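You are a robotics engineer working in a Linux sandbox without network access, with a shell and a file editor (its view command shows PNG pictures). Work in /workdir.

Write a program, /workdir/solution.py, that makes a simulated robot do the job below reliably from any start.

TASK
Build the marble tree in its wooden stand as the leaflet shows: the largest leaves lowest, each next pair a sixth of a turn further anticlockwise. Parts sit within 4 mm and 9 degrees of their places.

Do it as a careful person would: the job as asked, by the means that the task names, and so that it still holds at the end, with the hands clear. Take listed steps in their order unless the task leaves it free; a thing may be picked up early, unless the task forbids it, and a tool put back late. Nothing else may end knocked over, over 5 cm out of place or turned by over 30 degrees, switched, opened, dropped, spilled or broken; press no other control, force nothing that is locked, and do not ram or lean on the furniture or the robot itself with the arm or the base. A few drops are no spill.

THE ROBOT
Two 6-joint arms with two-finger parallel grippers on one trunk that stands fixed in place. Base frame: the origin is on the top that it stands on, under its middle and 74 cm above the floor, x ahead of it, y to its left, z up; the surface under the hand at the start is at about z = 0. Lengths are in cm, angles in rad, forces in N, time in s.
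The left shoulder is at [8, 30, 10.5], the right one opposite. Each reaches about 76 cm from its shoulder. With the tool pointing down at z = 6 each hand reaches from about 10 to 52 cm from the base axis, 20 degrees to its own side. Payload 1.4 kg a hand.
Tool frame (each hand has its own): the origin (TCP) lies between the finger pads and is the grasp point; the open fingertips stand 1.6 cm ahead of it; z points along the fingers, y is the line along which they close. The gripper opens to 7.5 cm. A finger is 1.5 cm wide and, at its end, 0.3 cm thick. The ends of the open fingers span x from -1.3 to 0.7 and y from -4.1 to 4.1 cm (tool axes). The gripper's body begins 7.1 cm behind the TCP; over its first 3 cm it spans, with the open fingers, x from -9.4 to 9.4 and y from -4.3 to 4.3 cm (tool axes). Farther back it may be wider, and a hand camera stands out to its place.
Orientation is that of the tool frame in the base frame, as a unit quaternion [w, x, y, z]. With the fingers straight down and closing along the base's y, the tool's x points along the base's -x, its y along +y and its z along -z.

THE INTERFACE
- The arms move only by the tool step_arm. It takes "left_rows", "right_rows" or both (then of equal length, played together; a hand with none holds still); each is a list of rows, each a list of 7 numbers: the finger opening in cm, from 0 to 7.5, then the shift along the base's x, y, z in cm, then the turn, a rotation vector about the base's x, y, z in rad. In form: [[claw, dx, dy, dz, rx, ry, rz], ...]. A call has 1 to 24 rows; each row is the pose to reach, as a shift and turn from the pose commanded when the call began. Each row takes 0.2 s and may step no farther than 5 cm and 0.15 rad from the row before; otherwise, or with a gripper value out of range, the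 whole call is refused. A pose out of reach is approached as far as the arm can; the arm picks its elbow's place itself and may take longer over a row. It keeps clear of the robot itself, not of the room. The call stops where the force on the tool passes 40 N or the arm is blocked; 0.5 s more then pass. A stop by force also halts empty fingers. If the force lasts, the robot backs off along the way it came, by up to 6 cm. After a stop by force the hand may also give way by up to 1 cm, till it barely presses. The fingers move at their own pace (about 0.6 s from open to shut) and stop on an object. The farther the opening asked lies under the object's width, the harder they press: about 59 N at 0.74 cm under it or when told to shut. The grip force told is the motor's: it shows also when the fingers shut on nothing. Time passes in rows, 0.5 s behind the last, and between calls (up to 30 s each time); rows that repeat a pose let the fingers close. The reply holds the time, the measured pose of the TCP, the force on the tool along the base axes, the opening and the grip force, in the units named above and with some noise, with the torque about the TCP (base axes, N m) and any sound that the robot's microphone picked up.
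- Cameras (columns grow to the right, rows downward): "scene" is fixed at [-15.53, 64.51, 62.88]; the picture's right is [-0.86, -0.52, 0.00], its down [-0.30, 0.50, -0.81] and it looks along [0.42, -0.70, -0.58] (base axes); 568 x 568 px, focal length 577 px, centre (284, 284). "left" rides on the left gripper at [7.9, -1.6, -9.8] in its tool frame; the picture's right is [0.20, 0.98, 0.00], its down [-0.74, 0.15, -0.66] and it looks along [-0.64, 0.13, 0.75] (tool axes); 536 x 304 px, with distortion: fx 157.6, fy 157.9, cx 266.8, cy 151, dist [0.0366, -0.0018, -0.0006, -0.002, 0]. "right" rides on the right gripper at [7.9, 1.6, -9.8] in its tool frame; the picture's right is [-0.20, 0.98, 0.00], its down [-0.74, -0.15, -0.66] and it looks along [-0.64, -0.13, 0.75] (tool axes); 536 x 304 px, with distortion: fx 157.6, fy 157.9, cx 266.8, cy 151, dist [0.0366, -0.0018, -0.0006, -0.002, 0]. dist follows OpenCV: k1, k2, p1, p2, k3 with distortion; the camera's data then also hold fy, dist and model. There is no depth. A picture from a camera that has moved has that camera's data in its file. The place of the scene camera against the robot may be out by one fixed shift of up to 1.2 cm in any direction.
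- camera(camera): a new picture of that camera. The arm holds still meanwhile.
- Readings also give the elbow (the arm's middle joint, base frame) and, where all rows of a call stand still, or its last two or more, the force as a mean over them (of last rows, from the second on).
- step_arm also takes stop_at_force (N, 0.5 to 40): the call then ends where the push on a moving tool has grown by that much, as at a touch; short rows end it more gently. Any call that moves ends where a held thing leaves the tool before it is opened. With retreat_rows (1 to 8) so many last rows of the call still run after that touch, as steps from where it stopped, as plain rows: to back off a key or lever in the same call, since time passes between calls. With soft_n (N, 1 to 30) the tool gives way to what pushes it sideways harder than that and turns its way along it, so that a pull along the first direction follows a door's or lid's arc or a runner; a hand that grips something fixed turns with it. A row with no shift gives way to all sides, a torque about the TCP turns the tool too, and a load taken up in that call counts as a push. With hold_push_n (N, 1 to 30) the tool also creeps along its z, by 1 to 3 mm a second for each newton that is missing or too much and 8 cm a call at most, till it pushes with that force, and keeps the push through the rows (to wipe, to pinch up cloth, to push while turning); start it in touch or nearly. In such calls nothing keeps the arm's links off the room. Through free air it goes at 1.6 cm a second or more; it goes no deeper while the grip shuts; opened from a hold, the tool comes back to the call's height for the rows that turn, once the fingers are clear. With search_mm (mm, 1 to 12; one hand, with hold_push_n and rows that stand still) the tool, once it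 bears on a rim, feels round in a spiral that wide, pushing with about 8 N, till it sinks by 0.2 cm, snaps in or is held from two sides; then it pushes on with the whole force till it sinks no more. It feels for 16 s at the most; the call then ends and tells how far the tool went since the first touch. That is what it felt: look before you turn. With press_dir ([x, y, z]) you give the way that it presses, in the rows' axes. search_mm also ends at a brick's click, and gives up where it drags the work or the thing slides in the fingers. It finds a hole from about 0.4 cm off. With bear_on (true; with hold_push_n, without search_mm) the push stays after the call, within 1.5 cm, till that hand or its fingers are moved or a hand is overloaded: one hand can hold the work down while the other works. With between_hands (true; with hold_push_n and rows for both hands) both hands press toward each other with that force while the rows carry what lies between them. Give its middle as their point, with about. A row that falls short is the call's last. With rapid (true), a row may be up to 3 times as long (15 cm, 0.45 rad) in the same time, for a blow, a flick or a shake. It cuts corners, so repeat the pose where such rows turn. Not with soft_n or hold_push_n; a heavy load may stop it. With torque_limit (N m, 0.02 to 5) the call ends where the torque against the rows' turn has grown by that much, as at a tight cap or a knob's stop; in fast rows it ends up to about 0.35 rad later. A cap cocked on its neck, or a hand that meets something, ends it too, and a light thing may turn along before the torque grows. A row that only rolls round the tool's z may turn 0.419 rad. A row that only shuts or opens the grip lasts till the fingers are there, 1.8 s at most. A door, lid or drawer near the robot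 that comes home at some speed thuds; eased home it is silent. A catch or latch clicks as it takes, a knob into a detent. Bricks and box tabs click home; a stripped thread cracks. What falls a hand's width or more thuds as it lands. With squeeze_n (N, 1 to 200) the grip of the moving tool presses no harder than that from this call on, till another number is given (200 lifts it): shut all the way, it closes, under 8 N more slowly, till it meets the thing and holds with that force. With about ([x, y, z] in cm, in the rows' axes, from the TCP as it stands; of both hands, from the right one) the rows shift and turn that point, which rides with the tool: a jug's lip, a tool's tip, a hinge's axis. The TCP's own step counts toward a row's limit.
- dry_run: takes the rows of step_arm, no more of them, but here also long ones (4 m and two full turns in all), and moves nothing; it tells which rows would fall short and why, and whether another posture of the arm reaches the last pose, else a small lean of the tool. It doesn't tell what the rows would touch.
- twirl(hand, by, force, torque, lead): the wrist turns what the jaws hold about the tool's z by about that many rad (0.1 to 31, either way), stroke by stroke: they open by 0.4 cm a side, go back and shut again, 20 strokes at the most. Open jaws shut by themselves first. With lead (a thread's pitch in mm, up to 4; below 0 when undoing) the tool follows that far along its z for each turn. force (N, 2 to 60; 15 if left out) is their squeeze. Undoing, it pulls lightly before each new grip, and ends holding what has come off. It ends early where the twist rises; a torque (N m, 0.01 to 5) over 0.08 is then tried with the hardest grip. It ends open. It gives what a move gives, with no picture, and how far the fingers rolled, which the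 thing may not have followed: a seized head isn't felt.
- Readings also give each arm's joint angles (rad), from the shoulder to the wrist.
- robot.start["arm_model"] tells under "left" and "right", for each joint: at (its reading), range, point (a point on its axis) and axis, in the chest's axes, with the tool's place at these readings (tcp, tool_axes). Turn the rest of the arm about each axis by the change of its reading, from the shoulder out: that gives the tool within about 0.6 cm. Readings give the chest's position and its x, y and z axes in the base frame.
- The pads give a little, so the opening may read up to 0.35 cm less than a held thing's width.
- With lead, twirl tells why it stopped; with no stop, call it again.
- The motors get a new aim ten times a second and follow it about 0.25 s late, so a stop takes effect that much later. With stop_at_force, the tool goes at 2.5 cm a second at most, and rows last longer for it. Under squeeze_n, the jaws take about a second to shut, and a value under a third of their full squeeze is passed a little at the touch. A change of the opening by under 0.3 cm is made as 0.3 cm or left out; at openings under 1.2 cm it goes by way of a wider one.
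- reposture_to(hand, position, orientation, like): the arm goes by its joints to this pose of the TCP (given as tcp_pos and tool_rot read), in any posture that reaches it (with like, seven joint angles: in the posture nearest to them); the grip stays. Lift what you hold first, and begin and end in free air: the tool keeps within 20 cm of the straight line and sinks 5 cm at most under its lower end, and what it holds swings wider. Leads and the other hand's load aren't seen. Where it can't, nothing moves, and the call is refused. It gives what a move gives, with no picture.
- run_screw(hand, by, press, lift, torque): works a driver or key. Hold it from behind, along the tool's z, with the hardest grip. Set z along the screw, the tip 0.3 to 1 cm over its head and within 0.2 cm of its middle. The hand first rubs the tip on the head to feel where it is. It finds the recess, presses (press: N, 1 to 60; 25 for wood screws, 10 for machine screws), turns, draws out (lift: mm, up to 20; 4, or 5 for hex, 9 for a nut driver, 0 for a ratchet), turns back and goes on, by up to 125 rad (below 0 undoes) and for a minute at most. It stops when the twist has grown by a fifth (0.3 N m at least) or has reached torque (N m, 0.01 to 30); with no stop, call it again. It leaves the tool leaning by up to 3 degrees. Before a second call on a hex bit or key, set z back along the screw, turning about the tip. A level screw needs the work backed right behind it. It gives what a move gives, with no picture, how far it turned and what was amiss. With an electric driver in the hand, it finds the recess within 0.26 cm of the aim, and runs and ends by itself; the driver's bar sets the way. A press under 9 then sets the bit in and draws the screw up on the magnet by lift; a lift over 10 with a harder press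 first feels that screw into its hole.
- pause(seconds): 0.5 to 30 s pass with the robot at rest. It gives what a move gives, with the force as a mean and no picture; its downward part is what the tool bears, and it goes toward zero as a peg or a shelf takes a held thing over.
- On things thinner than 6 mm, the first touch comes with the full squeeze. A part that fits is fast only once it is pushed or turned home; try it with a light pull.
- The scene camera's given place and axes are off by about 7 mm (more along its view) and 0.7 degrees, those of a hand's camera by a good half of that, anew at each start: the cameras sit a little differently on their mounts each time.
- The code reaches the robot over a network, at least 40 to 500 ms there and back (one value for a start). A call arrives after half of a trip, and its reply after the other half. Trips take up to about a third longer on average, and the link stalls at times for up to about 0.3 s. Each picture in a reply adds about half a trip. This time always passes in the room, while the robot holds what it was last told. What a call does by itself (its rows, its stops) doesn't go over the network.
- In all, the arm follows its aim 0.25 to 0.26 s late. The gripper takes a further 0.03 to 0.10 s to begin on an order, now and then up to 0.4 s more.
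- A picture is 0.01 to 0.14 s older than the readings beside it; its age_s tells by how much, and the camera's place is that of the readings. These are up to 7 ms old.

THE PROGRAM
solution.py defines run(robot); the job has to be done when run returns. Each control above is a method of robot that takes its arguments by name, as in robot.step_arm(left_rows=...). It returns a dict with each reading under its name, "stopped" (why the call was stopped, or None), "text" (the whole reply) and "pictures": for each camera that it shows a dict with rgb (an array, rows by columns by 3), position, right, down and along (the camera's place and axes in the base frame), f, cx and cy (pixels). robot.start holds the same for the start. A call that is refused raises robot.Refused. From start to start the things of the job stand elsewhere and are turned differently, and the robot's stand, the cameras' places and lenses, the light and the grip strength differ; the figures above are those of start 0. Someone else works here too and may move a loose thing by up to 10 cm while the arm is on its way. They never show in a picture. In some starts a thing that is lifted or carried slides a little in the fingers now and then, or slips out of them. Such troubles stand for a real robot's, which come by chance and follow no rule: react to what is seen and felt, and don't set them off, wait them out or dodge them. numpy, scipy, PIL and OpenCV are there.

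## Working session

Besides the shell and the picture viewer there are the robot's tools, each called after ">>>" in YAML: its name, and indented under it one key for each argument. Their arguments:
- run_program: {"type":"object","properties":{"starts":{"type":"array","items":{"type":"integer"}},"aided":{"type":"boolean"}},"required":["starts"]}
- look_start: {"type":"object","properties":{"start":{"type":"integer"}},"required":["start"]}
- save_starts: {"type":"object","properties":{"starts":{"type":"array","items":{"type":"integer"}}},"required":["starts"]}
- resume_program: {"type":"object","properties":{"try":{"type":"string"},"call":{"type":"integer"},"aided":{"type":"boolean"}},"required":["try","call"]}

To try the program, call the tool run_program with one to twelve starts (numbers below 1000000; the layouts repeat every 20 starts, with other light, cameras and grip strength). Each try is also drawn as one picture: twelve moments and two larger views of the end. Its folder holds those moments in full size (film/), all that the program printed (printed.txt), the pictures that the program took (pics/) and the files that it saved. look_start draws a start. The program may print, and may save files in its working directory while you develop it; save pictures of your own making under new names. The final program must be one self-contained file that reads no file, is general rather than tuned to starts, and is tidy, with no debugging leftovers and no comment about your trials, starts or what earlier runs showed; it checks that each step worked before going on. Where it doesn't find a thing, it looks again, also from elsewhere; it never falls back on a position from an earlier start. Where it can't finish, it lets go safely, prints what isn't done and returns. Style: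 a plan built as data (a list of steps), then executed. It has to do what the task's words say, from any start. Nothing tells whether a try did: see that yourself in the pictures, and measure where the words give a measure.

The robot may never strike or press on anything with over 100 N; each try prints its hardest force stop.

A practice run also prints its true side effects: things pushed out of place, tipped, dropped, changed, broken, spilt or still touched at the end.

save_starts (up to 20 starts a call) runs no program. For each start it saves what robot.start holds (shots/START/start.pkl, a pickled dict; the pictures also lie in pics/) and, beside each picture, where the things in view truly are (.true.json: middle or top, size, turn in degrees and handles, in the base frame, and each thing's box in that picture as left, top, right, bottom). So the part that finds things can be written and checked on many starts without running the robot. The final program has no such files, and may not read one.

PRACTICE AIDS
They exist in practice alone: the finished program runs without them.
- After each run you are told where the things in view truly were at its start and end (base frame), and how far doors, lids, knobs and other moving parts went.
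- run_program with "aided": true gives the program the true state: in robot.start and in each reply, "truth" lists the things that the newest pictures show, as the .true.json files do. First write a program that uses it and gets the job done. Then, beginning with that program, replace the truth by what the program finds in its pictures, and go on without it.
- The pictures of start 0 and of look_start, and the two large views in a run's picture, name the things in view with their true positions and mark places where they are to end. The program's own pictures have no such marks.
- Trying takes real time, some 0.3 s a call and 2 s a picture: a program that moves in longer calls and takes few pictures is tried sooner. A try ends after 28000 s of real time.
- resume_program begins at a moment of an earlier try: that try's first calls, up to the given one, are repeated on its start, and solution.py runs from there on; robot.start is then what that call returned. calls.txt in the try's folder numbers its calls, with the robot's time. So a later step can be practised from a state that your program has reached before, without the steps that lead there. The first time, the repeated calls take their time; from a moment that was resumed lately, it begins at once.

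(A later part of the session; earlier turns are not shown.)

```bash
cd /workdir && cat src/g_bench.py src/h_plan.py
```

```text
# ---------------------------------------------------------------- finding the parts and keeping track of them

# A kind of part. It looks the same after a turn by its symmetry; the fingers take it at that width,
# with that opening, with their tips at that level over its foot, and from these headings.
Kind = namedtuple("Kind", "name shape colour symmetry width opening level headings")
ALL_ROUND = np.arange(0, 360, 15) * DEG
STAND = Kind("stand", stand_shape(), "wood", 60 * DEG, None, None, None, None)
TRUNK = Kind("trunk piece", trunk_shape(), "brown", 60 * DEG, PEG, 3.0, 1.95, np.arange(30, 360, 60) * DEG)
BUD = Kind("bud", bud_shape(), "pink", 20 * DEG, 3.3, 5.0, 1.1, ALL_ROUND)
LEAF = {colour: Kind(f"{colour} leaf pair", leaf_shape(colour), colour, 180 * DEG, 2 * HUB, 3.8, 0.42, ALL_ROUND)
        for colour in LEAVES}
KIT = [STAND, *LEAF.values(), BUD] + [TRUNK] * len(LEAVES)

CELL = 0.25
GRID = np.stack(np.meshgrid(np.arange(6, 48, CELL), np.arange(-60, 60, CELL), indexing="ij"), -1)
HEX_TURNS = np.arange(-30, 30, 2) * DEG


def chart(view, colour, height):
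    """A colour's mask laid onto a level, as if seen from above."""
    points = np.dstack([GRID, np.full(GRID.shape[:2], height)])
    pixels, sight = view.project(points), view.camera.pose()[:3, 3] - points
    usable = view.inside(pixels) & (np.linalg.norm(sight, axis=2) < min(48, sight[0, 0, 2] / 0.35))
    return sample(view.mask(colour), pixels) * usable


def stamp(shape, yaw, swell=0.0):
    """A part's footprint in the chart's cells."""
    middle = int((shape.reach + 3) / CELL)
    canvas = np.ones((2 * middle + 1,) * 2, np.uint8)
    corners = shape.footprint @ rot(UP * yaw)[:2, :2].T / CELL + middle
    cv2.fillPoly(canvas, [corners[:, ::-1].round().astype(np.int32)], 0)
    return (cv2.distanceTransform(canvas, cv2.DIST_L2, 3) * CELL <= swell).astype(np.float32)


def cover(cells, stamped):
    return cv2.filter2D(cells, -1, stamped / stamped.sum(), borderType=cv2.BORDER_CONSTANT)


def likely_places(view, kind, count):
    """Where a view has a patch of that part's colour and size."""
    cells = chart(view, kind.colour, 2.0 if kind is STAND else 1.1)
    if cells.sum() * CELL ** 2 < 2:
        return
    yaws = np.arange(0, 180, 10) * DEG if kind.colour in LEAVES else [0.0]
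    scores = np.array([cover(cells, stamp(kind.shape, yaw))
                       - cover(cells, stamp(kind.shape, yaw, 2.0) - stamp(kind.shape, yaw, 0.8)) for yaw in yaws])
    on_table = cover(chart(view, "table", 0), stamp(kind.shape, 0, 2.0) - stamp(kind.shape, 0, 0.8)) > 0.5
    for _ in range(count):
        turn, i, j = np.unravel_index(scores.argmax(), scores.shape)
        if scores[turn, i, j] < 0.25:
            return
        yield upright([*GRID[i, j], 0 if on_table[i, j] or kind is STAND else TRAY_FLOOR], yaws[turn])
        scores[:, np.linalg.norm(GRID - GRID[i, j], axis=2) < 2.5] = 0


class Bench:
    """The arms, the parts, and the tree as far as it is built."""

    def __init__(self, robot):
        self.estimate = Estimate()
        self.arms = [Arm(robot, side, self.estimate) for side in ("left", "right")]
        self.parts = [Part(self.estimate, kind.shape, kind.colour, kind) for kind in KIT]
        self.stand = self.parts[0]
        self.tree, self.views = [self.stand], []
        self.sides = np.array([-33.0, 33.0])  # How far to the right and to the left parts have been seen.

    def other(self, arm):
        return self.arms[1 - self.arms.index(arm)]

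    def scenery(self):
        return [part for part in self.parts if part.found] + [finger for arm in self.arms for finger in arm.fingers]

    def loose(self):
        return [part for part in self.parts if part not in self.tree + [arm.held for arm in self.arms]]

    def missing(self):
        return [part for part in [self.stand] + self.loose() if not part.found]

    def observe(self, *arms):
        """Look with these hands' cameras and bring all places up to date; tells how well each part showed."""
        self.views = views = [arm.look() for arm in arms]
        saved, parts = self.estimate.save(), self.scenery()
        sightings = self.estimate.fit(views, parts)
        astray = [part for part in parts if sightings[part].bad()]
        if astray:
            self.estimate.restore(saved)
            sightings.update(self.estimate.fit(views, [part for part in parts if part not in astray], parts))
        for part in astray:
            if part in self.loose() and self.sighting([part], [view for view in views if view.commands(part)]).bad():
                part.found = False
        for view in views:
            sightings.update(self.search(view))
        return defaultdict(lambda: Sighting(0, 0), sightings)

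    def sighting(self, parts, views):
        """How well some views show these parts, all taken together."""
        outlines = [Outline(view, part, self.scenery()) for view in views for part in parts]
        return Sighting(*sum((outline.agreement() for outline in outlines), np.zeros(2)))

    def search(self, view):
        """Look for the missing parts in a view."""
        sightings = {}
        for kind in {part.kind.name: part.kind for part in self.missing()}.values():
            for place in likely_places(view, kind, 10 if kind is TRUNK else 2):
                wanted = [part for part in self.missing() if part.kind is kind]
                taken = any(apart(place, part.pose())[0] < 2.4 for part in self.parts if part.found)
                if wanted and not taken:
                    part = min(wanted, key=lambda part: apart(place, part.pose())[0])
                    sightings[part] = self.try_place(view, part, place)
        return sightings

    def try_place(self, view, part, place):
        """Take a part to be near that place if the view bears it out."""
        saved, base, basis = self.estimate.save(), part.base, part.basis
        part.put(place, spread(0.8, 0.03, 0.2, 1) if part is self.stand else spread(0.7, 0.06, 0.7, 8))
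        sighting = self.estimate.fit([view], [part], self.scenery())[part]
        if sighting.good():
            part.found = part.in_the_way = True
            across = np.r_[self.sides, place[1, 3]]
            self.sides = np.array([across.min(), across.max()])
        else:
            self.estimate.restore(saved)
            part.base, part.basis = base, basis
        return sighting

    def hex_scores(self, part):
        """How well the latest views show a part's peg, for each of the HEX_TURNS about the upright."""
        scores, yaw = [], yaw_of(part.pose())
        for turn in HEX_TURNS:
            part.turn(turn - yaw)
            scores.append(sum(Outline(view, part, self.scenery()).sharpness() for view in self.views))
            part.turn(yaw - turn)
        return np.array(scores)

    def find_turn(self, part, earlier=0):
        """Give a part the turn that its peg shows, in the latest views and by earlier scores; returns the scores."""
        for _ in range(2):
            scores = earlier + self.hex_scores(part)
            smooth = sum(weight * np.roll(scores, k) for k, weight in enumerate((1, 2, 3, 2, 1), -2))
            part.turn(wrap(HEX_TURNS[smooth.argmax()] - yaw_of(part.pose()), 60 * DEG))
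            part.loosen(spread(0.05, 0, 0, 1.5))
            self.estimate.fit(self.views, [part], self.scenery(), search=False)
        return scores


# ---------------------------------------------------------------- planning grips and ways

MAST = np.array([(3, 0, z, 7) for z in range(0, 50, 6)], float)
LEAFLET_FOOT, LEAFLET_NORMAL = np.array([42.0, 0, 0]), np.array([-0.81, 0, 0.59])
ASIDE, CLUTTER = 6.5, 9.5  # That far beside the outermost parts, other things that tall may stand.
TILTS = np.array([25, 33, 16, 40, 8, 0]) * DEG
OVER_PICK, OVER_PEG = 6.0, 3.0  # How high a way ends over a grip, and a carried part over a peg.

Move = namedtuple("Move", "cost arm part grip goal")


def grip_pose(kind, heading, tilt):
    """The tool's pose in a part's axes."""
    return about(2, heading) @ aimed((-0.45, 0, kind.level), 0, tilt) @ shift(-FINGER_BACK, 0, -FINGER_END)


class Room:
    """What an arm has to keep clear of."""

    def __init__(self, bench, arm, alone=False, target=None, sinks=0.0):
        self.arm, self.sides, clouds = arm, bench.sides + [-ASIDE, ASIDE], [np.full((1, 3), -99.0)]
        self.floor = -0.3 if alone else 1.5  # On its way a hand also clears parts that are not where it thinks.
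        for part in bench.parts:
            if part.in_the_way and part is not arm.held:
                points = part.shape.points
                walls = (points[:, 2] > WING_PLATE) & (np.hypot(*points[:, :2].T) > HUB + 0.3)
                clouds.append(apply(part.pose(), points[walls] if part is target else points[::2]))
        self.points, other = cKDTree(np.vstack(clouds)), bench.other(arm)
        balls = np.vstack(other.balls(other.true_angles(), other.width)) + [0, 0, 0, 0.5]
        self.balls = MAST if alone else np.vstack([MAST, balls, balls - [0, 0, sinks, 0]])

    def gap(self, angles, opening, load=None):
        """The least distance of the arm, and of balls that ride with its tool, from everything."""
        gripper, links = self.arm.balls(angles, opening)
        itself = min((cdist(gripper[:, :3], links[:8, :3]) - gripper[:, 3:] - links[:8, 3]).min() + 2,
                     3 * self.arm.leeway(angles))
        if load is not None:
            tool = self.arm.kinematics.chain(angles)[-1]
            gripper = np.vstack([gripper, np.c_[apply(tool, load), np.zeros(len(load))]])
        _, y, z, radii = gripper.T
        aside = (np.maximum(np.minimum(y - self.sides[0], self.sides[1] - y), z - CLUTTER) - radii).min()
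        balls = np.vstack([gripper, links])
        centres = balls[:, :3]
        distances = [self.points.query(centres, distance_upper_bound=10)[0], centres[:, 2] - self.floor,
                     (cdist(centres, self.balls[:, :3]) - self.balls[:, 3]).min(1),
                     np.maximum((centres - LEAFLET_FOOT) @ LEAFLET_NORMAL, centres[:, 1])]
        return min(itself, aside, (np.min(distances, 0) - balls[:, 3]).min())

    def gap_at(self, tool, opening):
        angles = self.arm.kinematics.angles(tool)
        return -1.0 if angles is None else self.gap(angles, opening)

    def route(self, goal, opening):
        """Stations of a free way to a pose; the last one is that pose."""
        arm, kinematics = self.arm, self.arm.kinematics
        first, last = arm.true_angles(), kinematics.angles(goal)
        if last is None:
            raise Trouble("the place is out of reach")
        load = apply(arm.held.local(), arm.held.shape.points[::5]) if arm.held else None
        ends = [(kinematics.chain(angles)[-1], self.gap(angles, opening, load)) for angles in (first, last)]
        random = np.random.default_rng(0)
        shares = np.clip(random.uniform(-0.3, 1.3, (400, 1)), 0, 1)
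        vias = first + shares * (last - first) + random.normal(size=(400, 6)) * [0.25, 0.3, 0.3, 0.3, 0.05, 0.05]
        vias = [via for via in vias if kinematics.margin(via) > 0.15]

        def length(*stations):
            return np.linalg.norm(np.diff(stations, axis=0) * [3, 3, 2.5, 2, 1.5, 0.7], axis=1).sum()

        def free(a, b, margin):
            steps = kinematics.steps(a, b, 1.5, 0.1)
            for angles in random.permutation(steps):
                tool = kinematics.chain(angles)[-1]
                needed = min(margin, *(gap - 0.2 + 0.2 * apart(tool, end)[0] for end, gap in ends))
                if self.gap(angles, opening, load) < needed:
                    return False
            return True

        vias.sort(key=lambda via: length(first, via, last))
        for margin in (3.5, 2.2):
            if free(first, last, margin):
                return [goal]
            outward, inward = [], []
            for via in vias[:120 if margin > 3 else None]:
                reached, leads_on = free(first, via, margin), free(via, last, margin)
                if reached and leads_on:
                    return [kinematics.chain(via)[-1], goal]
                outward += [via] * reached
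                inward += [via] * leads_on
            for pair in sorted(product(outward, inward), key=lambda pair: length(first, *pair, last))[:80]:
                if free(*pair, margin):
                    return [kinematics.chain(via)[-1] for via in pair] + [goal]
        raise Trouble("there is no free way")


def upright_grips(kind):
    """Grips for a part that stands on its foot, with their costs."""
    return [(0.3 * rank + 0.4 * (kind.colour in LEAVES) * np.cos(heading) ** 2, grip_pose(kind, heading, tilt))
            for (rank, tilt), heading in product(enumerate(TILTS), kind.headings)]


def best_move(bench, arms, part, place, goals, rise):
    """The handiest arm and grip to take a part from a place to one of the goals; None if there is none."""
    kind, moves = part.kind, []
    for arm, (cost, grip) in product(arms, upright_grips(kind)):
        cost += 0.5 * arm.effort(place @ grip, OVER_PICK)
        if cost < np.inf:
            moves += [Move(cost + arm.effort(goal @ grip, rise), arm, part, grip, goal) for goal in goals]
    rooms, best = {arm: Room(bench, arm, alone=True, target=part) for arm in arms}, None
    for move in sorted((move for move in moves if move.cost < np.inf), key=lambda move: move.cost):
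        if best and best.cost <= move.cost:
            break
        room, ends = rooms[move.arm], (place @ move.grip, move.goal @ move.grip)
        low = min(room.gap_at(tool, kind.opening) for tool in ends)
        high = min(room.gap_at(shift(z=2.5) @ tool, kind.opening) for tool in ends)
        cost = move.cost + 3 * max(0, 1.5 - high) + 3 * max(0, 0.8 - low)
        if low > 0.3 and high > 0.3 and (best is None or cost < best.cost):
            best = move._replace(cost=cost)
    return best


def viewpoints(room, target, bearings, distances, elevations, opening):
    """Poses from which an arm's camera sees a point well, the best first. Bearings come with their costs."""
    arm, options = room.arm, []
    mount = arm.camera.local()
    probes = target + 1.6 * np.vstack([np.eye(3), -np.eye(3)])
    fingers = [(finger.shape, shift(y=-sign * opening / 2)) for finger, sign in zip(arm.fingers, (1, -1))]
    for elevation, tilt, turn in product(elevations, (20, 35, 50, 65), (-50, -35, -18, 0, 18, 35, 50)):
        sight = np.array([np.cos(elevation * DEG), 0, -np.sin(elevation * DEG)])
        level = aimed(np.zeros(3), turn * DEG, tilt * DEG)
        x, y, z = sight @ (level @ mount)[:3, :3]
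        if abs(x) > 1.0 * z or not -0.6 * z < y < 0.35 * z:
            continue
        for (bearing, cost), distance in product(bearings, distances):
            tool = upright(target, bearing) @ shift(*(-distance * sight - apply(level, mount[:3, 3]))) @ level
            cost += distance / 6 + elevation / 40 + 0.25 * arm.effort(tool) + 0.5 * (x / z) ** 2
            if cost < np.inf:
                options.append((cost, tool))
    for _, tool in sorted(options, key=lambda option: option[0]):
        local = apply(inv(tool), probes)
        if (not any(shape.hides(apply(back, mount[:3, 3]), apply(back, local), swell=0.3).any() for shape, back in fingers)
                and room.gap_at(tool, opening) > 2.6):
            yield tool
```

```bash
cd /workdir && cat src/i_build.py; cat tools/hooks.py
```

```text
# ---------------------------------------------------------------- building

# Where a hand looks over the table from: (side, bearing toward the middle, distance, height, tilt).
LOOKOUTS = [("left", 25, 21, 18, 10), ("right", 12, 21, 18, 10), ("right", 48, 25, 18, 12),
            ("left", 55, 25, 18, 12), ("left", 22, 31, 19, 16), ("right", 10, 31, 19, 16),
            ("left", -10, 21, 18, 10), ("right", -25, 21, 18, 10), ("left", 30, 15, 14, 2), ("right", 20, 15, 14, 2),
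            ("left", 55, 35, 20, 22), ("right", 55, 35, 20, 22)]
REST = (-15, 20, 18, 12)
NARROW = 1.5  # The opening of a hand that only looks.
IN_HAND = np.array([0.2, 0.03, 0.2, 0.4 * DEG, 3 * DEG, 2 * DEG])
SEATED = spread(0.025, 0.015, 0.25, 1.0)
AWKWARD = 5.0  # A part whose move to the tree costs more than this is first put somewhere handier.
TRIES = 8

Step = namedtuple("Step", "name action kind turn", defaults=(None, 0.0))


class Builder:
    def __init__(self, robot):
        self.bench = Bench(robot)
        self.resting = set()
        self.homes = []  # Level places that parts were taken from, with the parts' kinds.
        self.spoilt = []  # Viewpoints that did not serve in this step.
        self.turn = 0.0  # The turn against the stand that the part in the hand is to get.

    # Getting about

    def lookout(self, arm, bearing, distance, height, tilt):
        base = arm.kinematics.base
        heading = -np.sign(base[1]) * bearing * DEG
        return aimed(base + rot(UP * heading) @ [distance, 0, height], heading, tilt * DEG)

    def travel(self, arm, goal, opening=None):
        self.resting.discard(arm)
        widest = max(arm.width, opening or 0)
        arm.swing(Room(self.bench, arm).route(goal, widest), opening)

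    def rest(self, arm):
        if arm not in self.resting:
            self.travel(arm, self.lookout(arm, *REST))
            self.resting.add(arm)

    def look_from(self, arm, target, bearings, distances, elevations, other_way=()):
        """Take a hand to the best viewpoint that it can get to and that leaves the other hand its way."""
        other, tried = self.bench.other(arm), list(self.spoilt)
        room = Room(self.bench, arm, sinks=other.command[2, 3] - other_way[-1][2, 3] if other_way else 0)
        for tool in viewpoints(room, target, bearings, distances, elevations, NARROW):
            if len(tried) > len(self.spoilt) + 7:
                break
            if all(apart(tool, earlier)[0] > 4 for earlier in tried):
                tried.append(tool)
                try:
                    self.travel(arm, tool, NARROW)
                except Trouble as trouble:
                    print(f"Trying another viewpoint: {trouble}.")
                    continue
                if not other_way or other.may_go(other_way):
                    return tool
        self.spoilt = []
        raise Trouble("there is no viewpoint")

    # Finding

    def survey(self, kinds):
        """Look from one place after another until no part of these kinds is missing."""
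        bench = self.bench
        for side, *place in LOOKOUTS:
            if not any(part.kind in kinds for part in bench.missing()):
                return
            arm = bench.arms[side == "right"]
            if not arm.held:
                self.rest(bench.other(arm))
                if Room(bench, arm).gap_at(self.lookout(arm, *place), WIDE_OPEN) > 2.5:
                    self.travel(arm, self.lookout(arm, *place), WIDE_OPEN)
                    bench.observe(arm)

    def find_parts(self, step):
        for arm in self.bench.arms:
            arm.rise(3)
        self.survey(KIT)
        if not self.bench.stand.found:
            raise Trouble("the stand was not found")

    def study_stand(self, step):
        """Measure the turn of the stand's peg from near by, and choose the way the lowest leaves point."""
        bench, stand, scores = self.bench, self.bench.stand, 0
        self.survey([STAND])
        arm = min(bench.arms, key=lambda arm: np.linalg.norm(arm.kinematics.base - stand.pose()[:3, 3]))
        self.rest(bench.other(arm))
        for aside, distances in ((0, (14, 16)), (-20, (9.5, 11, 13)), (20, (9.5, 11, 13))):
            peg = apply(stand.pose(), STAND_TOP * UP)
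            ahead = np.arctan2(*(peg - arm.kinematics.base)[1::-1]) + aside * DEG
            self.look_from(arm, peg, [(ahead + k * DEG, abs(k) / 30) for k in range(-30, 31, 10)], distances, (45, 55))
            if not bench.observe(arm)[stand].good():
                stand.found = False
                raise Trouble("the stand is not where it was seen")
            scores = bench.find_turn(stand, scores)
        yaw = yaw_of(stand.pose())
        wanted = 90 * DEG if abs(wrap(yaw - 90 * DEG, 60 * DEG)) < 18 * DEG else 0
        stand.turn(wanted - yaw + wrap(yaw - wanted, 60 * DEG))

    # The tree

    def host(self):
        """The part whose peg takes the next one."""
        return [part for part in self.bench.tree if part.colour not in LEAVES][-1]

    def seat_levels(self):
        """How high over the host's foot the next part sits, and how much of the peg stands over that."""
        top = self.bench.tree[-1]
        if top is self.bench.stand:
            return STAND_SEAT, STAND_TOP - STAND_SEAT
        height = TRUNK_BODY + HUB_HEIGHT * (top.colour in LEAVES)
        return height, TRUNK_TOP - height

    def seat(self, turn):
        """The next part's pose for a turn against the stand; the peg's play takes up a little of what it is off."""
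        host = self.host().pose()
        wanted = yaw_of(self.bench.stand.pose()) + turn - yaw_of(host)
        off = wrap(wanted, 60 * DEG) if len(self.bench.tree) <= 2 * len(LEAVES) else 0
        return host @ upright(self.seat_levels()[0] * UP, wanted - off + np.clip(off, -1.5 * DEG, 1.5 * DEG))

    def move_to_tree(self, step, arms, part, place):
        goals = [self.seat(step.turn + turn) for turn in np.arange(0, 359 * DEG, step.kind.symmetry)]
        return best_move(self.bench, arms, part, place, goals, self.seat_levels()[1] + OVER_PEG)

    def free_homes(self, part):
        """Poses for a part on the places that others have left."""
        others = [other for other in self.bench.parts if other.in_the_way and other is not part]
        points = cKDTree(np.vstack([apply(other.pose(), other.shape.points) for other in others])[:, :2])
        for home, kind in self.homes:
            if kind.shape.reach > part.shape.reach - 1 and (kind.colour in LEAVES or part.colour not in LEAVES):
                if points.query(apply(home, part.shape.points)[:, :2])[0].min() > 0.8:
                    yield home

    # Taking a part

    def check_loose(self, arm, part):
        """Look at a part that is about to be taken."""
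        if not self.bench.observe(arm)[part].good() and not part.found:
            raise Trouble(f"the {part.kind.name} is not where it was seen")
        if part.kind is TRUNK:
            self.bench.find_turn(part)

    def take(self, move, plan):
        """Pick a part up; the move is planned again, for the same arm, when the part has been seen from near by."""
        arm, part, kind = move.arm, move.part, move.part.kind
        self.rest(self.bench.other(arm))
        self.travel(arm, shift(z=OVER_PICK) @ part.pose() @ move.grip, kind.opening)
        self.check_loose(arm, part)
        move = plan([arm], part, part.pose())
        if not move:
            raise Trouble(f"the {kind.name} is out of that hand's reach")
        over = shift(z=OVER_PICK) @ part.pose() @ move.grip
        if np.max(np.divide(apart(arm.hand.pose(), over), (1.5, 0.2))) > 1:
            self.travel(arm, over)
        arm.settle(arm.hand, shift(z=1.3) @ part.pose() @ move.grip, 0.3, 1)
        before = part.pose()
        self.check_loose(arm, part)
        if apart(before, part.pose())[0] > 1:
            raise Trouble(f"the {kind.name} has been moved")
        part.turn(yaw_of(before) - yaw_of(part.pose()) + wrap(yaw_of(part.pose()) - yaw_of(before), kind.symmetry))
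        home = upright(part.pose()[:3, 3], yaw_of(part.pose()))
        self.grasp(arm, part, move.grip)
        self.homes.append((home, kind))
        arm.rise(OVER_PICK - 1)
        return move

    def grasp(self, arm, part, grip):
        kind, tool = part.kind, part.pose() @ grip
        arm.settle(arm.hand, shift(z=1.3) @ tool, 0.13, 4)
        arm.glide(arm.hand, [shift(z=z) @ tool for z in (0.9, 0.5, 0.25, 0)])
        high = arm.miss(arm.hand, tool)[2]
        if 0.12 < high < 0.6:
            arm.glide(arm.hand, [shift(z=-high) @ tool])
        arm.set_fingers(0)
        if not -0.35 < arm.width - kind.width < 0.06:
            width = arm.width
            arm.set_fingers(kind.opening)
            arm.rise(OVER_PICK)
            part.loosen(spread(0.5, 0.03, 1, 10))
            raise Trouble(f"the fingers shut to {width:.2f} cm on the {kind.name}")
        # The fingers centre the part, stand it square between them, and line up a peg's flats.
        pivot = about(2, np.arctan2(-grip[0, 1], grip[1, 1])) @ shift(z=kind.level + 0.5)
        meant = arm.hand.pose() @ inv(grip) @ pivot
        off = inv(meant) @ part.pose() @ pivot
        turn = rotvec(off[:3, :3]) * [0, 1, kind is not TRUNK]
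        part.put(meant @ pose(rot(turn), off[:3, 3] * [1, 0, 1]) @ inv(pivot),
                 IN_HAND * [1, 1, 1, 1, 1, 0.5 if kind is TRUNK else 1], arm.hand, pivot)
        arm.held = part

    def set_down(self, arm, goal):
        """Put the part in the hand down at that pose, and let go of it."""
        part = arm.held
        self.travel(arm, shift(z=OVER_PICK - 1) @ goal @ inv(part.local()))
        arm.settle(part, shift(z=1.0) @ goal, 0.2, 2)
        arm.glide(part, [shift(z=z) @ goal for z in (0.6, 0.3, 0.1, -0.05)])
        place, arm.held = part.pose(), None
        part.put(upright([*place[:2, 3], goal[2, 3]], yaw_of(place)), spread(0.4, 0.06, 0.7, 5))
        arm.set_fingers(part.kind.opening + 0.3)
        arm.rise(OVER_PICK)

    def bring_nearer(self, step, part, cost):
        """Move a part to a free place from which it goes to the tree at a lower cost, if there is one."""
        bench, goals = self.bench, []
        for home in self.free_homes(part):
            onward = self.move_to_tree(step, bench.arms, part, home)
            if onward and onward.cost < min(cost - 1.5, AWKWARD):
                goals += [home @ about(2, turn) for turn in np.arange(0, 359 * DEG, part.kind.symmetry)]

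        def plan(arms, part, place):
            return best_move(bench, arms, part, place, goals, OVER_PICK)

        move = plan(bench.arms, part, part.pose())
        if move and move.cost < cost - 1:
            move = self.take(move, plan)
            self.set_down(move.arm, move.goal)

    def fetch(self, step):
        """Pick up a part for this step. Those near a shoulder go first, being hard to lift high later."""
        bench, kind, plan = self.bench, step.kind, partial(self.move_to_tree, step)
        if not any(part.found for part in bench.loose() if part.kind is kind):
            self.survey([kind])
        parts = [part for part in bench.loose() if part.found and part.kind is kind]
        if not parts:
            raise Trouble(f"the {kind.name} was not found")
        move = min(filter(None, (plan(bench.arms, part, part.pose()) for part in parts)), default=None,
                   key=lambda move: move.cost + 0.15 * np.linalg.norm(move.arm.kinematics.base - move.part.pose()[:3, 3]))
        if not move or move.cost > AWKWARD:
            part = move.part if move else parts[0]
            self.bring_nearer(step, part, move.cost if move else np.inf)
            move = plan(bench.arms, part, part.pose())
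        if not move:
            raise Trouble(f"no hand can take the {kind.name} to the tree")
        move = self.take(move, plan)
        off = yaw_of(move.goal) - yaw_of(bench.stand.pose()) - step.turn
        self.turn = step.turn + off - wrap(off, kind.symmetry)
        return move.arm

    # Putting it on

    def watch(self, arm):
        """Bring the other hand's camera to where it sees the peg from the side of this hand."""
        heading = np.arctan2(-arm.hand.pose()[0, 1], arm.hand.pose()[1, 1])
        bearings = [(heading + angle, 4 * (1 - abs(np.sin(angle)))) for angle in ALL_ROUND if abs(np.sin(angle)) > 0.6]
        peg = apply(self.seat(0), self.seat_levels()[1] * UP)
        drop = arm.held.pose()[2, 3] - self.seat(0)[2, 3] + 1
        way = [shift(*offset) @ arm.command for z in np.linspace(1, -drop, 4)
               for offset in np.c_[ring(1.8, 5), np.full(5, z)]]
        elevations = (20, 30) if self.host() is self.bench.stand else (10, 20, 30)
        return self.look_from(self.bench.other(arm), peg, bearings, (15, 17, 19, 22, 25), elevations, way)

    def look_at_held(self, arm):
        bench, part = self.bench, arm.held
        bench.observe(*bench.arms)
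        for view in bench.views:
            if not bench.sighting([part], [view]).good():
                raise Trouble(f"the {part.kind.name} does not show in the fingers")
        if not bench.sighting(bench.tree[-2:], [bench.views[bench.arms.index(bench.other(arm))]]).good():
            raise Trouble("the tree does not show where it was")

    def line_up(self, arm, turn):
        """Hold the part just over the peg, truly in line with it."""
        part, peg = arm.held, self.seat_levels()[1]
        arm.settle(part, shift(z=peg + 1.0) @ self.seat(turn), 0.3, 1)
        part.loosen(IN_HAND * [1, 0.3, 1, 0.5, 1, 0.1 if part.kind is TRUNK else 1])
        self.look_at_held(arm)
        for _ in range(4):
            arm.settle(part, shift(z=peg + 0.35) @ self.seat(turn), 0.06, 5)
            self.look_at_held(arm)
            if within(arm.miss(part, shift(z=peg + 0.35) @ self.seat(turn)), 0.08):
                return

    def lower(self, arm, turn):
        """Slide the part down the peg, with a little twisting where it catches; tells whether it went home."""
        part, seat, peg = arm.held, self.seat(turn), self.seat_levels()[1]

        def go(heights, twists=(0,)):
            arm.glide(part, [shift(z=z) @ seat @ about(2, twist * DEG) for z, twist in product(heights, twists)])
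            return arm.miss(part, seat)[2]

        height = go(peg - np.array([0, 0.3, 0.6, 0.9, 1.1]))
        for twist in (3, 6):
            if height > peg - 0.6:
                height = go([peg - 1.15], [twist, twist, -twist, -twist, 0])
        if height > peg - 0.6:
            return False
        height = go(np.arange(-0.1, max(height - 0.3, 0), 0.4)[::-1])
        if height > 0.1:
            height = go([-0.5], [0, 3, -3, 0])
        return height < 0.2

    def put_on(self, arm, turn):
        bench, part, peg = self.bench, arm.held, self.seat_levels()[1]
        self.rest(bench.other(arm))
        self.travel(arm, shift(z=peg + OVER_PEG) @ self.seat(turn) @ inv(part.local()))
        self.spoilt.append(self.watch(arm))
        for _ in range(3):
            self.line_up(arm, turn)
            home = self.lower(arm, turn)
            bench.stand.loosen(spread(0.1, 0, 0, 0.7))
            self.host().loosen(spread(0.02, 0, 0.2, 0.7))
            if home:
                break
            arm.rise(peg + OVER_PEG - arm.miss(part, self.seat(turn))[2])
        else:
            raise Trouble(f"the {part.kind.name} does not go onto the peg")
        place = part.pose()
        arm.held = None
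        part.put(place, spread(0.15, 0.15, 1.5, 1.0), self.host())
        arm.set_fingers(part.kind.opening + 0.3)
        arm.rise(peg + OVER_PEG)
        self.check_seated(part, turn)

    def check_seated(self, part, turn):
        sighting = self.bench.observe(*self.bench.arms)[part]
        seat = self.seat(turn)
        off = inv(seat) @ part.pose()
        twist = 0 if part.kind is BUD else wrap(yaw_of(part.pose()) - yaw_of(self.bench.stand.pose()) - turn)
        if not sighting.good() or np.abs(off[:3, 3]).max() > 0.25 or lean_of(off) > 6 * DEG or abs(twist) > 7.5 * DEG:
            part.put(part.pose(), spread(0.2, 0.2, 2, 3))
            raise Trouble(f"the {part.kind.name} does not sit right")
        part.put(seat @ about(2, yaw_of(off)), SEATED, self.host())
        self.bench.tree.append(part)

    def add(self, step):
        arm = next((arm for arm in self.bench.arms if arm.held), None) or self.fetch(step)
        self.put_on(arm, self.turn)

    def clear_hands(self, step):
        for arm in self.bench.arms:
            self.rest(arm)

    def perform(self, step):
        self.spoilt = []
        for _ in range(TRIES):
            try:
                step.action(self, step)
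                return True
            except Trouble as trouble:
                print(f"Trouble: {trouble}.")
        return False


PLAN = [Step("find the parts", Builder.find_parts), Step("measure the stand", Builder.study_stand)]
for storey, leaf_colour in enumerate(LEAVES):
    PLAN += [Step(f"put on trunk piece {storey + 1}", Builder.add, TRUNK),
             Step(f"put on the {leaf_colour} leaves", Builder.add, LEAF[leaf_colour], storey * 60 * DEG)]
PLAN += [Step("put on the bud", Builder.add, BUD), Step("clear the hands", Builder.clear_hands)]


def run(robot):
    builder = Builder(robot)
    for number, step in enumerate(PLAN):
        if not builder.perform(step):
            print("Not done:", ", ".join(step.name for step in PLAN[number:]))
            return
    print("Done: the marble tree is built.")


# ======== development hooks (never in the final file)
import pickle, time, traceback
np.set_printoptions(precision=2, suppress=True, linewidth=200)
_D = dict(calls=[], truth={}, snaps=[], reply=None, t0=time.time(), pics=[], limit=None, b=None, n=0)
_print, _log = print, []
def print(*a, **k):
    _log.append(' '.join(map(str, a)))
    if _log[-1].startswith(('CRASH', 'Not', 'Done')): _print(*a)
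def _kind(n): return {'tree stand': 'stand', 'pink bud': 'bud'}.get(n, n)
class _Robot:
    def __init__(s, r): s.r, s.start = r, r.start; s.Refused = r.Refused
    def step_arm(s, **k):
        _D['n'] += 1; _D['reply'] = r = s.r.step_arm(**k)
        h = [x for x in k if x.endswith('rows')][0]; _D['calls'].append((_D['n'], k, {a: b for a, b in r.items() if a not in ('pictures', 'truth')}))
        if r['stopped']: print('   STOP', _D['n'], r['stopped'], [r[h[:-4] + x] for x in ('tcp_pos', 'force')])
        if 'out of reach' in r['text']: print('   SHORT', _D['n'], r['text'][r['text'].index('out of reach'):][:160].replace(chr(10), ' '))
        return r
    def dry_run(s, **k):
        _D['n'] += 1; r = s.r.dry_run(**k); r = r if isinstance(r, dict) else {'text': r}
        if 'short' in r['text']: print('   DRY', _D['n'], r['text'][:200])
        return r
    def camera(s, camera):
        _D['n'] += 1; r = s.r.camera(camera=camera); _D['pics'].append((camera, r['pictures'][camera], r.get('truth') or [])); return r
def _frames(b): return [f for a in b.arms for f in (a.hand, a.camera, *a.fingers)] + b.parts
def _snap(b):
    F = _frames(b)
    return dict(est=b.estimate.save(), frames=[(None if f.parent is None else F.index(f.parent), f.base.copy(), f.basis.copy(), getattr(f, 'found', 0), getattr(f, 'in_the_way', 0)) for f in F],
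                tree=[b.parts.index(p) for p in b.tree], arms=[(a.angles, a.width, a.held and b.parts.index(a.held), a.gains) for a in b.arms])
def _true(p, truth):
    T = [t for t in truth if _kind(t['name']) == p.kind.name]
    if not T: return None
    h = p.shape.points[:, 2].max() / 2; c = apply(p.pose(), h * UP)
    t = min(T, key=lambda t: np.linalg.norm(c - t['centre']))
    if p.kind is TRUNK and np.linalg.norm(c - t['centre']) > 2.5: return None
    return np.r_[c - t['centre'], wrap(yaw_of(p.pose()) - t['yaw'] * DEG, p.kind.symmetry) / DEG * (p.kind is not BUD), lean_of(p.pose()) / DEG, t['tilt']]
_observe = Bench.observe
def _obs(self, *arms):
    snap = _snap(self); _D['pics'] = []; t = time.process_time()
    s = _observe(self, *arms); truth = [t for _, _, T in _D['pics'] for t in T]
    snap.update(pics=_D['pics'], n=_D['n']); _D['snaps'].append(snap); _D['last'] = truth
    out = f"  look#{len(_D['snaps'])-1} call{_D['n']} {''.join(a.side[0] for a in arms)} "
    out += ' '.join(f"{p.kind.name[:3]}{'' if p.found else '?'}{v.confirmed/v.expected:.2f}" for p, v in s.items() if p.kind and v.expected > 25)
    p = _D.get('part')
    if p is not None and p.found and len(arms) == 2:
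        out += ' |' + ' '.join('%d/%d' % self.sighting(q, [v]) for v in self.views for q in ([p], self.tree[-2:]))
        e1, e0 = _true(p, truth), _true(_D['b'].host(), truth)
        if e1 is not None and e0 is not None: out += f"\n      REL {e1[:4]-e0[:4]} lean {e1[4:]} host {e0[3:]}"
    elif p is not None and p.found: out += f"\n      ABS {_true(p, truth)}"
    else: out += '\n      ' + ' '.join(f"{q.kind.name[:3]}{e[:4]}" for q in self.parts if q.found for e in [_true(q, truth)] if e is not None)
    print(out); return s
Bench.observe = _obs
_miss = Arm.miss
def _m(self, frame, goal):
    m = _miss(self, frame, goal); who = traceback.extract_stack(limit=2)[0].name; r = _D['reply']
    print(f"    {who} call{_D['n']} miss {m[:3]} {m[3:]/DEG} lead {self.lead[:3]} F {r[self.side+'_force']} w {self.width}"); return m
Arm.miss = _m
_grasp, _take = Builder.grasp, Builder.take
def _t(self, m, plan):
    _D['part'] = m.part
    print(f"  move {m.arm.side} cost {m.cost:.2f} at {m.part.pose()[:3,3]} tilt {np.arccos(-m.grip[2,2])/DEG:.0f} heading {np.arctan2(-m.grip[0,1], m.grip[1,1])/DEG:.0f} to {m.goal[:3,3]}"); return _take(self, m, plan)
Builder.take = _t
_perform = Builder.perform
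def _p(self, step):
    _D['b'] = self; print(f"== {step.name} call{_D['n']} t={(_D['reply'] or {}).get('time')} real={time.time()-_D['t0']:.0f}")
    return _perform(self, step)
Builder.perform = _p
_run = run
def run(robot):
    global PLAN
    PLAN = PLAN[:_D['limit']]
    try: _run(_Robot(robot))
    except Exception: print('CRASH', traceback.format_exc().strip().split(chr(10))[-1]); print(' ' + traceback.format_exc())
    finally: pickle.dump(_D['calls'], open('calls.pkl', 'wb')); pickle.dump(_D['snaps'], open('snaps.pkl', 'wb')); open('debug.txt', 'w').write('\n'.join(_log) + '\n')
```

```bash
cd /workdir && ls runs | tail -8; grep -n -E "^==|Trouble|DRY|Trying|SHORT|STOP|move " runs/020_start12/debug.txt | cut -c1-220 | head -70; cat tools/sim.py; cat tools/edit.sh
```

```text
019_start4
019_start8
020_start0
020_start1
020_start12
020_start2
020_start3
020_start4
1:== find the parts call0 t=None real=0
8:== measure the stand call8 t=12.2 real=16
15:== put on trunk piece 1 call14 t=19.9 real=27
16:  move right cost 0.37 at [ 27.96 -29.8    0.4 ] tilt 25 heading -30 to [32.42 -9.27  1.62]
37:== put on the purple leaves call40 t=59.4 real=84
38:  move left cost 0.63 at [29.24 13.92  0.39] tilt 25 heading -90 to [32.37 -9.21  3.14]
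49:Trouble: the purple leaf pair does not show in the fingers.
62:== put on trunk piece 2 call73 t=116.8 real=171
63:  move right cost 0.40 at [ 27.45 -35.98   0.41] tilt 25 heading -30 to [32.27 -9.27  4.3 ]
93:== put on the blue leaves call107 t=170.9 real=251
94:  move right cost 2.00 at [23.22 27.63  0.39] tilt 40 heading -0 to [32.33 -9.36  5.8 ]
154:Trouble: the blue leaf pair does not go onto the peg.
174:== put on trunk piece 3 call190 t=298.7 real=448
175:  move right cost 0.28 at [ 27.05 -42.31   0.42] tilt 25 heading -30 to [32.43 -9.36  6.96]
193:Trouble: the tree does not show where it was.
204:Trouble: the tree does not show where it was.
239:Trouble: the tree does not show where it was.
260:== put on the green leaves call285 t=455.7 real=727
261:  move left cost 1.45 at [38.58 26.14  0.36] tilt 25 heading -15 to [32.45 -9.36  8.44]
299:== put on trunk piece 4 call326 t=520.6 real=822
300:  move right cost 0.34 at [ 33.8  -30.12   0.36] tilt 25 heading 30 to [32.6  -9.17  9.61]
327:Trouble: the trunk piece does not show in the fingers.
345:Trouble: the tree does not show where it was.
373:== put on the yellow leaves call406 t=651.7 real=1021
374:  move left cost 1.78 at [36.61 11.11  0.35] tilt 33 heading -105 to [32.52 -9.29 11.07]
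383:   DRY 419 left hand would fall short: row 1, 5 (row 1: joint 4 at its end (1 is at the shoulder); short by 1.2 cm and 0.0 rad; another posture of the arm reaches the last pose)
384:   DRY 421 left hand would fall short: row 1, 5 (row 1: joint 4 at its end (1 is at the shoulder); short by 1.2 cm and 0.0 rad; another posture of the arm reaches the last pose)
385:   DRY 423 left hand would fall short: row 1, 5 (row 1: joint 4 at its end (1 is at the shoulder); short by 1.2 cm and 0.0 rad; another posture of the arm reaches the last pose)
386:   DRY 425 left hand would fall short: row 1, 5 (row 1: joint 4 at its end (1 is at the shoulder); short by 1.2 cm and 0.0 rad; another posture of the arm reaches the last pose)
387:   DRY 427 left hand would fall short: row 1, 5 (row 1: joint 4 at its end (1 is at the shoulder); short by 1.2 cm and 0.0 rad; another posture of the arm reaches the last pose)
388:   DRY 429 left hand would fall short: row 1, 5 (row 1: joint 4 at its end (1 is at the shoulder); short by 1.2 cm and 0.0 rad; another posture of the arm reaches the last pose)
389:   DRY 431 left hand would fall short: row 1, 5 (row 1: joint 4 at its end (1 is at the shoulder); short by 1.2 cm and 0.0 rad; another posture of the arm reaches the last pose)
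390:   DRY 433 left hand would fall short: row 1, 5 (row 1: joint 4 at its end (1 is at the shoulder); short by 1.2 cm and 0.0 rad; another posture of the arm reaches the last pose)
391:Trouble: there is no viewpoint.
392:   DRY 438 left hand would fall short: row 1, 5 (row 1: joint 4 at its end (1 is at the shoulder); short by 1.2 cm and 0.0 rad; another posture of the arm reaches the last pose)
393:   DRY 440 left hand would fall short: row 1, 5 (row 1: joint 4 at its end (1 is at the shoulder); short by 1.2 cm and 0.0 rad; another posture of the arm reaches the last pose)
394:   DRY 442 left hand would fall short: row 1, 5 (row 1: joint 4 at its end (1 is at the shoulder); short by 1.2 cm and 0.0 rad; another posture of the arm reaches the last pose)
395:   DRY 444 left hand would fall short: row 1, 5 (row 1: joint 4 at its end (1 is at the shoulder); short by 1.2 cm and 0.0 rad; another posture of the arm reaches the last pose)
396:   DRY 446 left hand would fall short: row 1, 5 (row 1: joint 4 at its end (1 is at the shoulder); short by 1.2 cm and 0.0 rad; another posture of the arm reaches the last pose)
397:   DRY 448 left hand would fall short: row 1, 5 (row 1: joint 4 at its end (1 is at the shoulder); short by 1.2 cm and 0.0 rad; another posture of the arm reaches the last pose)
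398:   DRY 450 left hand would fall short: row 1, 5 (row 1: joint 4 at its end (1 is at the shoulder); short by 1.2 cm and 0.0 rad; another posture of the arm reaches the last pose)
399:   DRY 452 left hand would fall short: row 1, 5 (row 1: joint 4 at its end (1 is at the shoulder); short by 1.2 cm and 0.0 rad; another posture of the arm reaches the last pose)
400:Trouble: there is no viewpoint.
401:   DRY 456 left hand would fall short: row 1, 5 (row 1: joint 4 at its end (1 is at the shoulder); short by 1.2 cm and 0.0 rad; another posture of the arm reaches the last pose)
402:   DRY 458 left hand would fall short: row 1, 5 (row 1: joint 4 at its end (1 is at the shoulder); short by 1.2 cm and 0.0 rad; another posture of the arm reaches the last pose)
403:   DRY 460 left hand would fall short: row 1, 5 (row 1: joint 4 at its end (1 is at the shoulder); short by 1.2 cm and 0.0 rad; another posture of the arm reaches the last pose)
404:   DRY 462 left hand would fall short: row 1, 5 (row 1: joint 4 at its end (1 is at the shoulder); short by 1.2 cm and 0.0 rad; another posture of the arm reaches the last pose)
405:   DRY 464 left hand would fall short: row 1, 5 (row 1: joint 4 at its end (1 is at the shoulder); short by 1.2 cm and 0.0 rad; another posture of the arm reaches the last pose)
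406:   DRY 466 left hand would fall short: row 1, 5 (row 1: joint 4 at its end (1 is at the shoulder); short by 1.2 cm and 0.0 rad; another posture of the arm reaches the last pose)
407:   DRY 468 left hand would fall short: row 1, 5 (row 1: joint 4 at its end (1 is at the shoulder); short by 1.2 cm and 0.0 rad; another posture of the arm reaches the last pose)
408:   DRY 470 left hand would fall short: row 1, 5 (row 1: joint 4 at its end (1 is at the shoulder); short by 1.2 cm and 0.0 rad; another posture of the arm reaches the last pose)
409:Trouble: there is no viewpoint.
410:   DRY 474 left hand would fall short: row 1, 5 (row 1: joint 4 at its end (1 is at the shoulder); short by 1.2 cm and 0.0 rad; another posture of the arm reaches the last pose)
411:   DRY 476 left hand would fall short: row 1, 5 (row 1: joint 4 at its end (1 is at the shoulder); short by 1.2 cm and 0.0 rad; another posture of the arm reaches the last pose)
412:   DRY 478 left hand would fall short: row 1, 5 (row 1: joint 4 at its end (1 is at the shoulder); short by 1.2 cm and 0.0 rad; another posture of the arm reaches the last pose)
413:   DRY 480 left hand would fall short: row 1, 5 (row 1: joint 4 at its end (1 is at the shoulder); short by 1.2 cm and 0.0 rad; another posture of the arm reaches the last pose)
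414:   DRY 482 left hand would fall short: row 1, 5 (row 1: joint 4 at its end (1 is at the shoulder); short by 1.2 cm and 0.0 rad; another posture of the arm reaches the last pose)
415:   DRY 484 left hand would fall short: row 1, 5 (row 1: joint 4 at its end (1 is at the shoulder); short by 1.2 cm and 0.0 rad; another posture of the arm reaches the last pose)
416:   DRY 486 left hand would fall short: row 1, 5 (row 1: joint 4 at its end (1 is at the shoulder); short by 1.2 cm and 0.0 rad; another posture of the arm reaches the last pose)
417:   DRY 488 left hand would fall short: row 1, 5 (row 1: joint 4 at its end (1 is at the shoulder); short by 1.2 cm and 0.0 rad; another posture of the arm reaches the last pose)
418:Trouble: there is no viewpoint.
419:   DRY 492 left hand would fall short: row 1, 5 (row 1: joint 4 at its end (1 is at the shoulder); short by 1.2 cm and 0.0 rad; another posture of the arm reaches the last pose)
420:   DRY 494 left hand would fall short: row 1, 5 (row 1: joint 4 at its end (1 is at the shoulder); short by 1.2 cm and 0.0 rad; another posture of the arm reaches the last pose)
421:   DRY 496 left hand would fall short: row 1, 5 (row 1: joint 4 at its end (1 is at the shoulder); short by 1.2 cm and 0.0 rad; another posture of the arm reaches the last pose)
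422:   DRY 498 left hand would fall short: row 1, 5 (row 1: joint 4 at its end (1 is at the shoulder); short by 1.2 cm and 0.0 rad; another posture of the arm reaches the last pose)
423:   DRY 500 left hand would fall short: row 1, 5 (row 1: joint 4 at its end (1 is at the shoulder); short by 1.2 cm and 0.0 rad; another posture of the arm reaches the last pose)
424:   DRY 502 left hand would fall short: row 1, 5 (row 1: joint 4 at its end (1 is at the shoulder); short by 1.2 cm and 0.0 rad; another posture of the arm reaches the last pose)
425:   DRY 504 left hand would fall short: row 1, 5 (row 1: joint 4 at its end (1 is at the shoulder); short by 1.2 cm and 0.0 rad; another posture of the arm reaches the last pose)
426:   DRY 506 left hand would fall short: row 1, 5 (row 1: joint 4 at its end (1 is at the shoulder); short by 1.2 cm and 0.0 rad; another posture of the arm reaches the last pose)
427:Trouble: there is no viewpoint.
# kinematic stand-in with oracle vision: tests flow and planning only.  sim.py [layouts]
from dev import *
import p1,traceback
class Sim:
    Refused=RuntimeError
    def __init__(s,k):
        s.start=pickle.load(open(f'shots/{k}/start.pkl','rb')); s.things=[]; s.n=0; s.rows=0; s.worst=(9,); s.hook=None
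        for t in p1.truth(k):
            kd=kind_of(t['name']); K={'trunk':TRUNK,'stand':STAND,'bud':BUD}.get(kd) or LEAF[kd]
            if not any(q['kind'] is K and np.hypot(*(q['pose'][:2,3]-t['centre'][:2]))<1 for q in s.things):
                s.things.append(dict(kind=K,pose=upright([*t['centre'][:2],t['foot_top_z'][0]],t['yaw']*DEG),arm=None))
        s.cmd={h:toolpose(s.start,h) for h in ('left','right')}; s.w={h:7.5 for h in s.cmd}
        s.kin={h:Kinematics(s.start['arm_model'][h],np.array(s.start['chest position'])) for h in s.cmd}
        s.tool={h:s.cmd[h].copy() for h in s.cmd}
    def reply(s,text=''):
        r=dict(stopped=None,text=text,time=s.rows*.2+s.n*.7)
        for h,t in s.tool.items():
            K=s.kin[h]; j=np.zeros(7); j[K.JOINTS]=K.angles(t)*K.signs+K.MIDDLES
            r.update({h+'_joint angles':j,h+'_tool_rot':np.roll(Rotation.from_matrix(t[:3,:3]).as_quat(),1),h+'_tcp_pos':t[:3,3],h+'_grip_width':s.w[h],h+'_force':[0,0,0]})
        return r
    def dry_run(s,**k): return dict(text='every row is in reach')
    def step_arm(s,**k):
        s.n+=1; (key,rows),=[x for x in k.items() if x[0].endswith('rows')]; h=key[:-5]; c=s.cmd[h]; text=''; last=np.zeros(7); assert 1<=len(rows)<=24
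        for r in np.array(rows):
            assert np.linalg.norm(r[1:4]-last[1:4])<=5 and apart(twisted(r[1:]),twisted(last[1:]))[1]<=.15 and 0<=r[0]<=7.5; last=r; s.rows+=1
            p=pose(rot(r[4:])@c[:3,:3],c[:3,3]+r[1:4]); a=s.kin[h].angles(shift(z=.4)@p)
            if a is None or min((a-s.kin[h].low).min(),(s.kin[h].high-a).min())<0: text='out of reach'; continue
            s.cmd[h]=p; s.tool[h]=t=shift(z=.4)@p; held=[q for q in s.things if q['arm']==h]
            for q in held: q['pose']=t@q['rel']
            if r[0]==0 and not held:
                s.w[h]=0
                for q in s.things[::-1]:
                    l=apply(inv(t)@q['pose'],q['kind'].shape.points); l=l[(l[:,2]<1.6)&(l[:,2]>-1)&(l[:,0]<.7)&(l[:,0]>-1.5)&(abs(l[:,1])<2)]
                    if len(l)>5 and q['kind'] is not STAND and not s.w[h]: q.update(arm=h,rel=inv(t)@q['pose']); s.w[h]=np.ptp(l[:,1])-.1 if lean_of(q['pose'])>.5 else q['kind'].width-.1
            elif r[0]>0:
                s.w[h]=r[0]
                for q in held:
                    q['arm']=None
                    if lean_of(q['pose'])>.2 and lean_of(q['pose'])<.8: q['pose']=upright([*q['pose'][:2,3],0],0)
        if s.hook: s.hook(s,h)
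        return s.reply(text)
def oracle(self,*arms):
    S=self.arms[0].robot; out={p:Sighting(0,0) for p in self.parts}; self.views=[0,0]
    def seen(P):
        for a in arms:
            l=apply(inv(a.camera.pose()),P[:3,3])
            if l[2]>0 and abs(l[0])<1.5*l[2] and abs(l[1])<.9*l[2] and np.linalg.norm(l)<42: return True
    used=[]
    for p in sorted(self.parts,key=lambda p:not p.found):
        c=[i for i,q in enumerate(S.things) if q['kind'] is p.kind and i not in used]
        i=min(c,key=lambda i:apart(S.things[i]['pose'],p.pose())[0],default=None)
        if p.found:
            if i is not None and apart(S.things[i]['pose'],p.pose())[0]<1.5:
                used.append(i)
                if seen(p.pose()): out[p]=Sighting(100,100)
            elif seen(p.pose()):
                out[p]=Sighting(0,100)
                if p in self.loose(): p.found=False
        else:
            c=[i for i in c if seen(S.things[i]['pose'])]
            if c: used.append(c[0]); p.put(S.things[c[0]]['pose'],spread(.1,.1,1,1)); p.found=p.in_the_way=True; y=np.r_[self.sides,p.pose()[1,3]]; self.sides=np.array([y.min(),y.max()]); out[p]=Sighting(100,100)
    return out
Bench.observe=oracle; Bench.sighting=lambda *a:Sighting(100,100); Bench.find_turn=lambda s,p,e=0:0; Estimate.fit=lambda *a,**k:{}
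def go(k,hook=None,steps=None):
    S=Sim(k); S.hook=hook; t=time.time(); log=[]
    globals()['print']=_p
    import dev; dev.print=lambda *a:log.append(f'[{S.n}]'+' '.join(map(str,a)))
    try: dev.run(S)
    except Exception: log.append(traceback.format_exc()[-900:])
    _p(k,f'calls {S.n} rows {S.rows} cpu {time.time()-t:.0f}',' '.join(dict((x.split(']',1)[-1],x[:70] if 'Trace' not in x else x) for x in log).values())[:900],flush=True); return S
_p=print
if __name__=='__main__':
    for k in list(map(int,sys.argv[1:])) or range(20): go(k)
#!/bin/bash
# edit.sh  (python edit script on stdin, with sub/between_ defined)
cd /workdir/tools && { echo "from ed import *"; cat; } | python3 -
```

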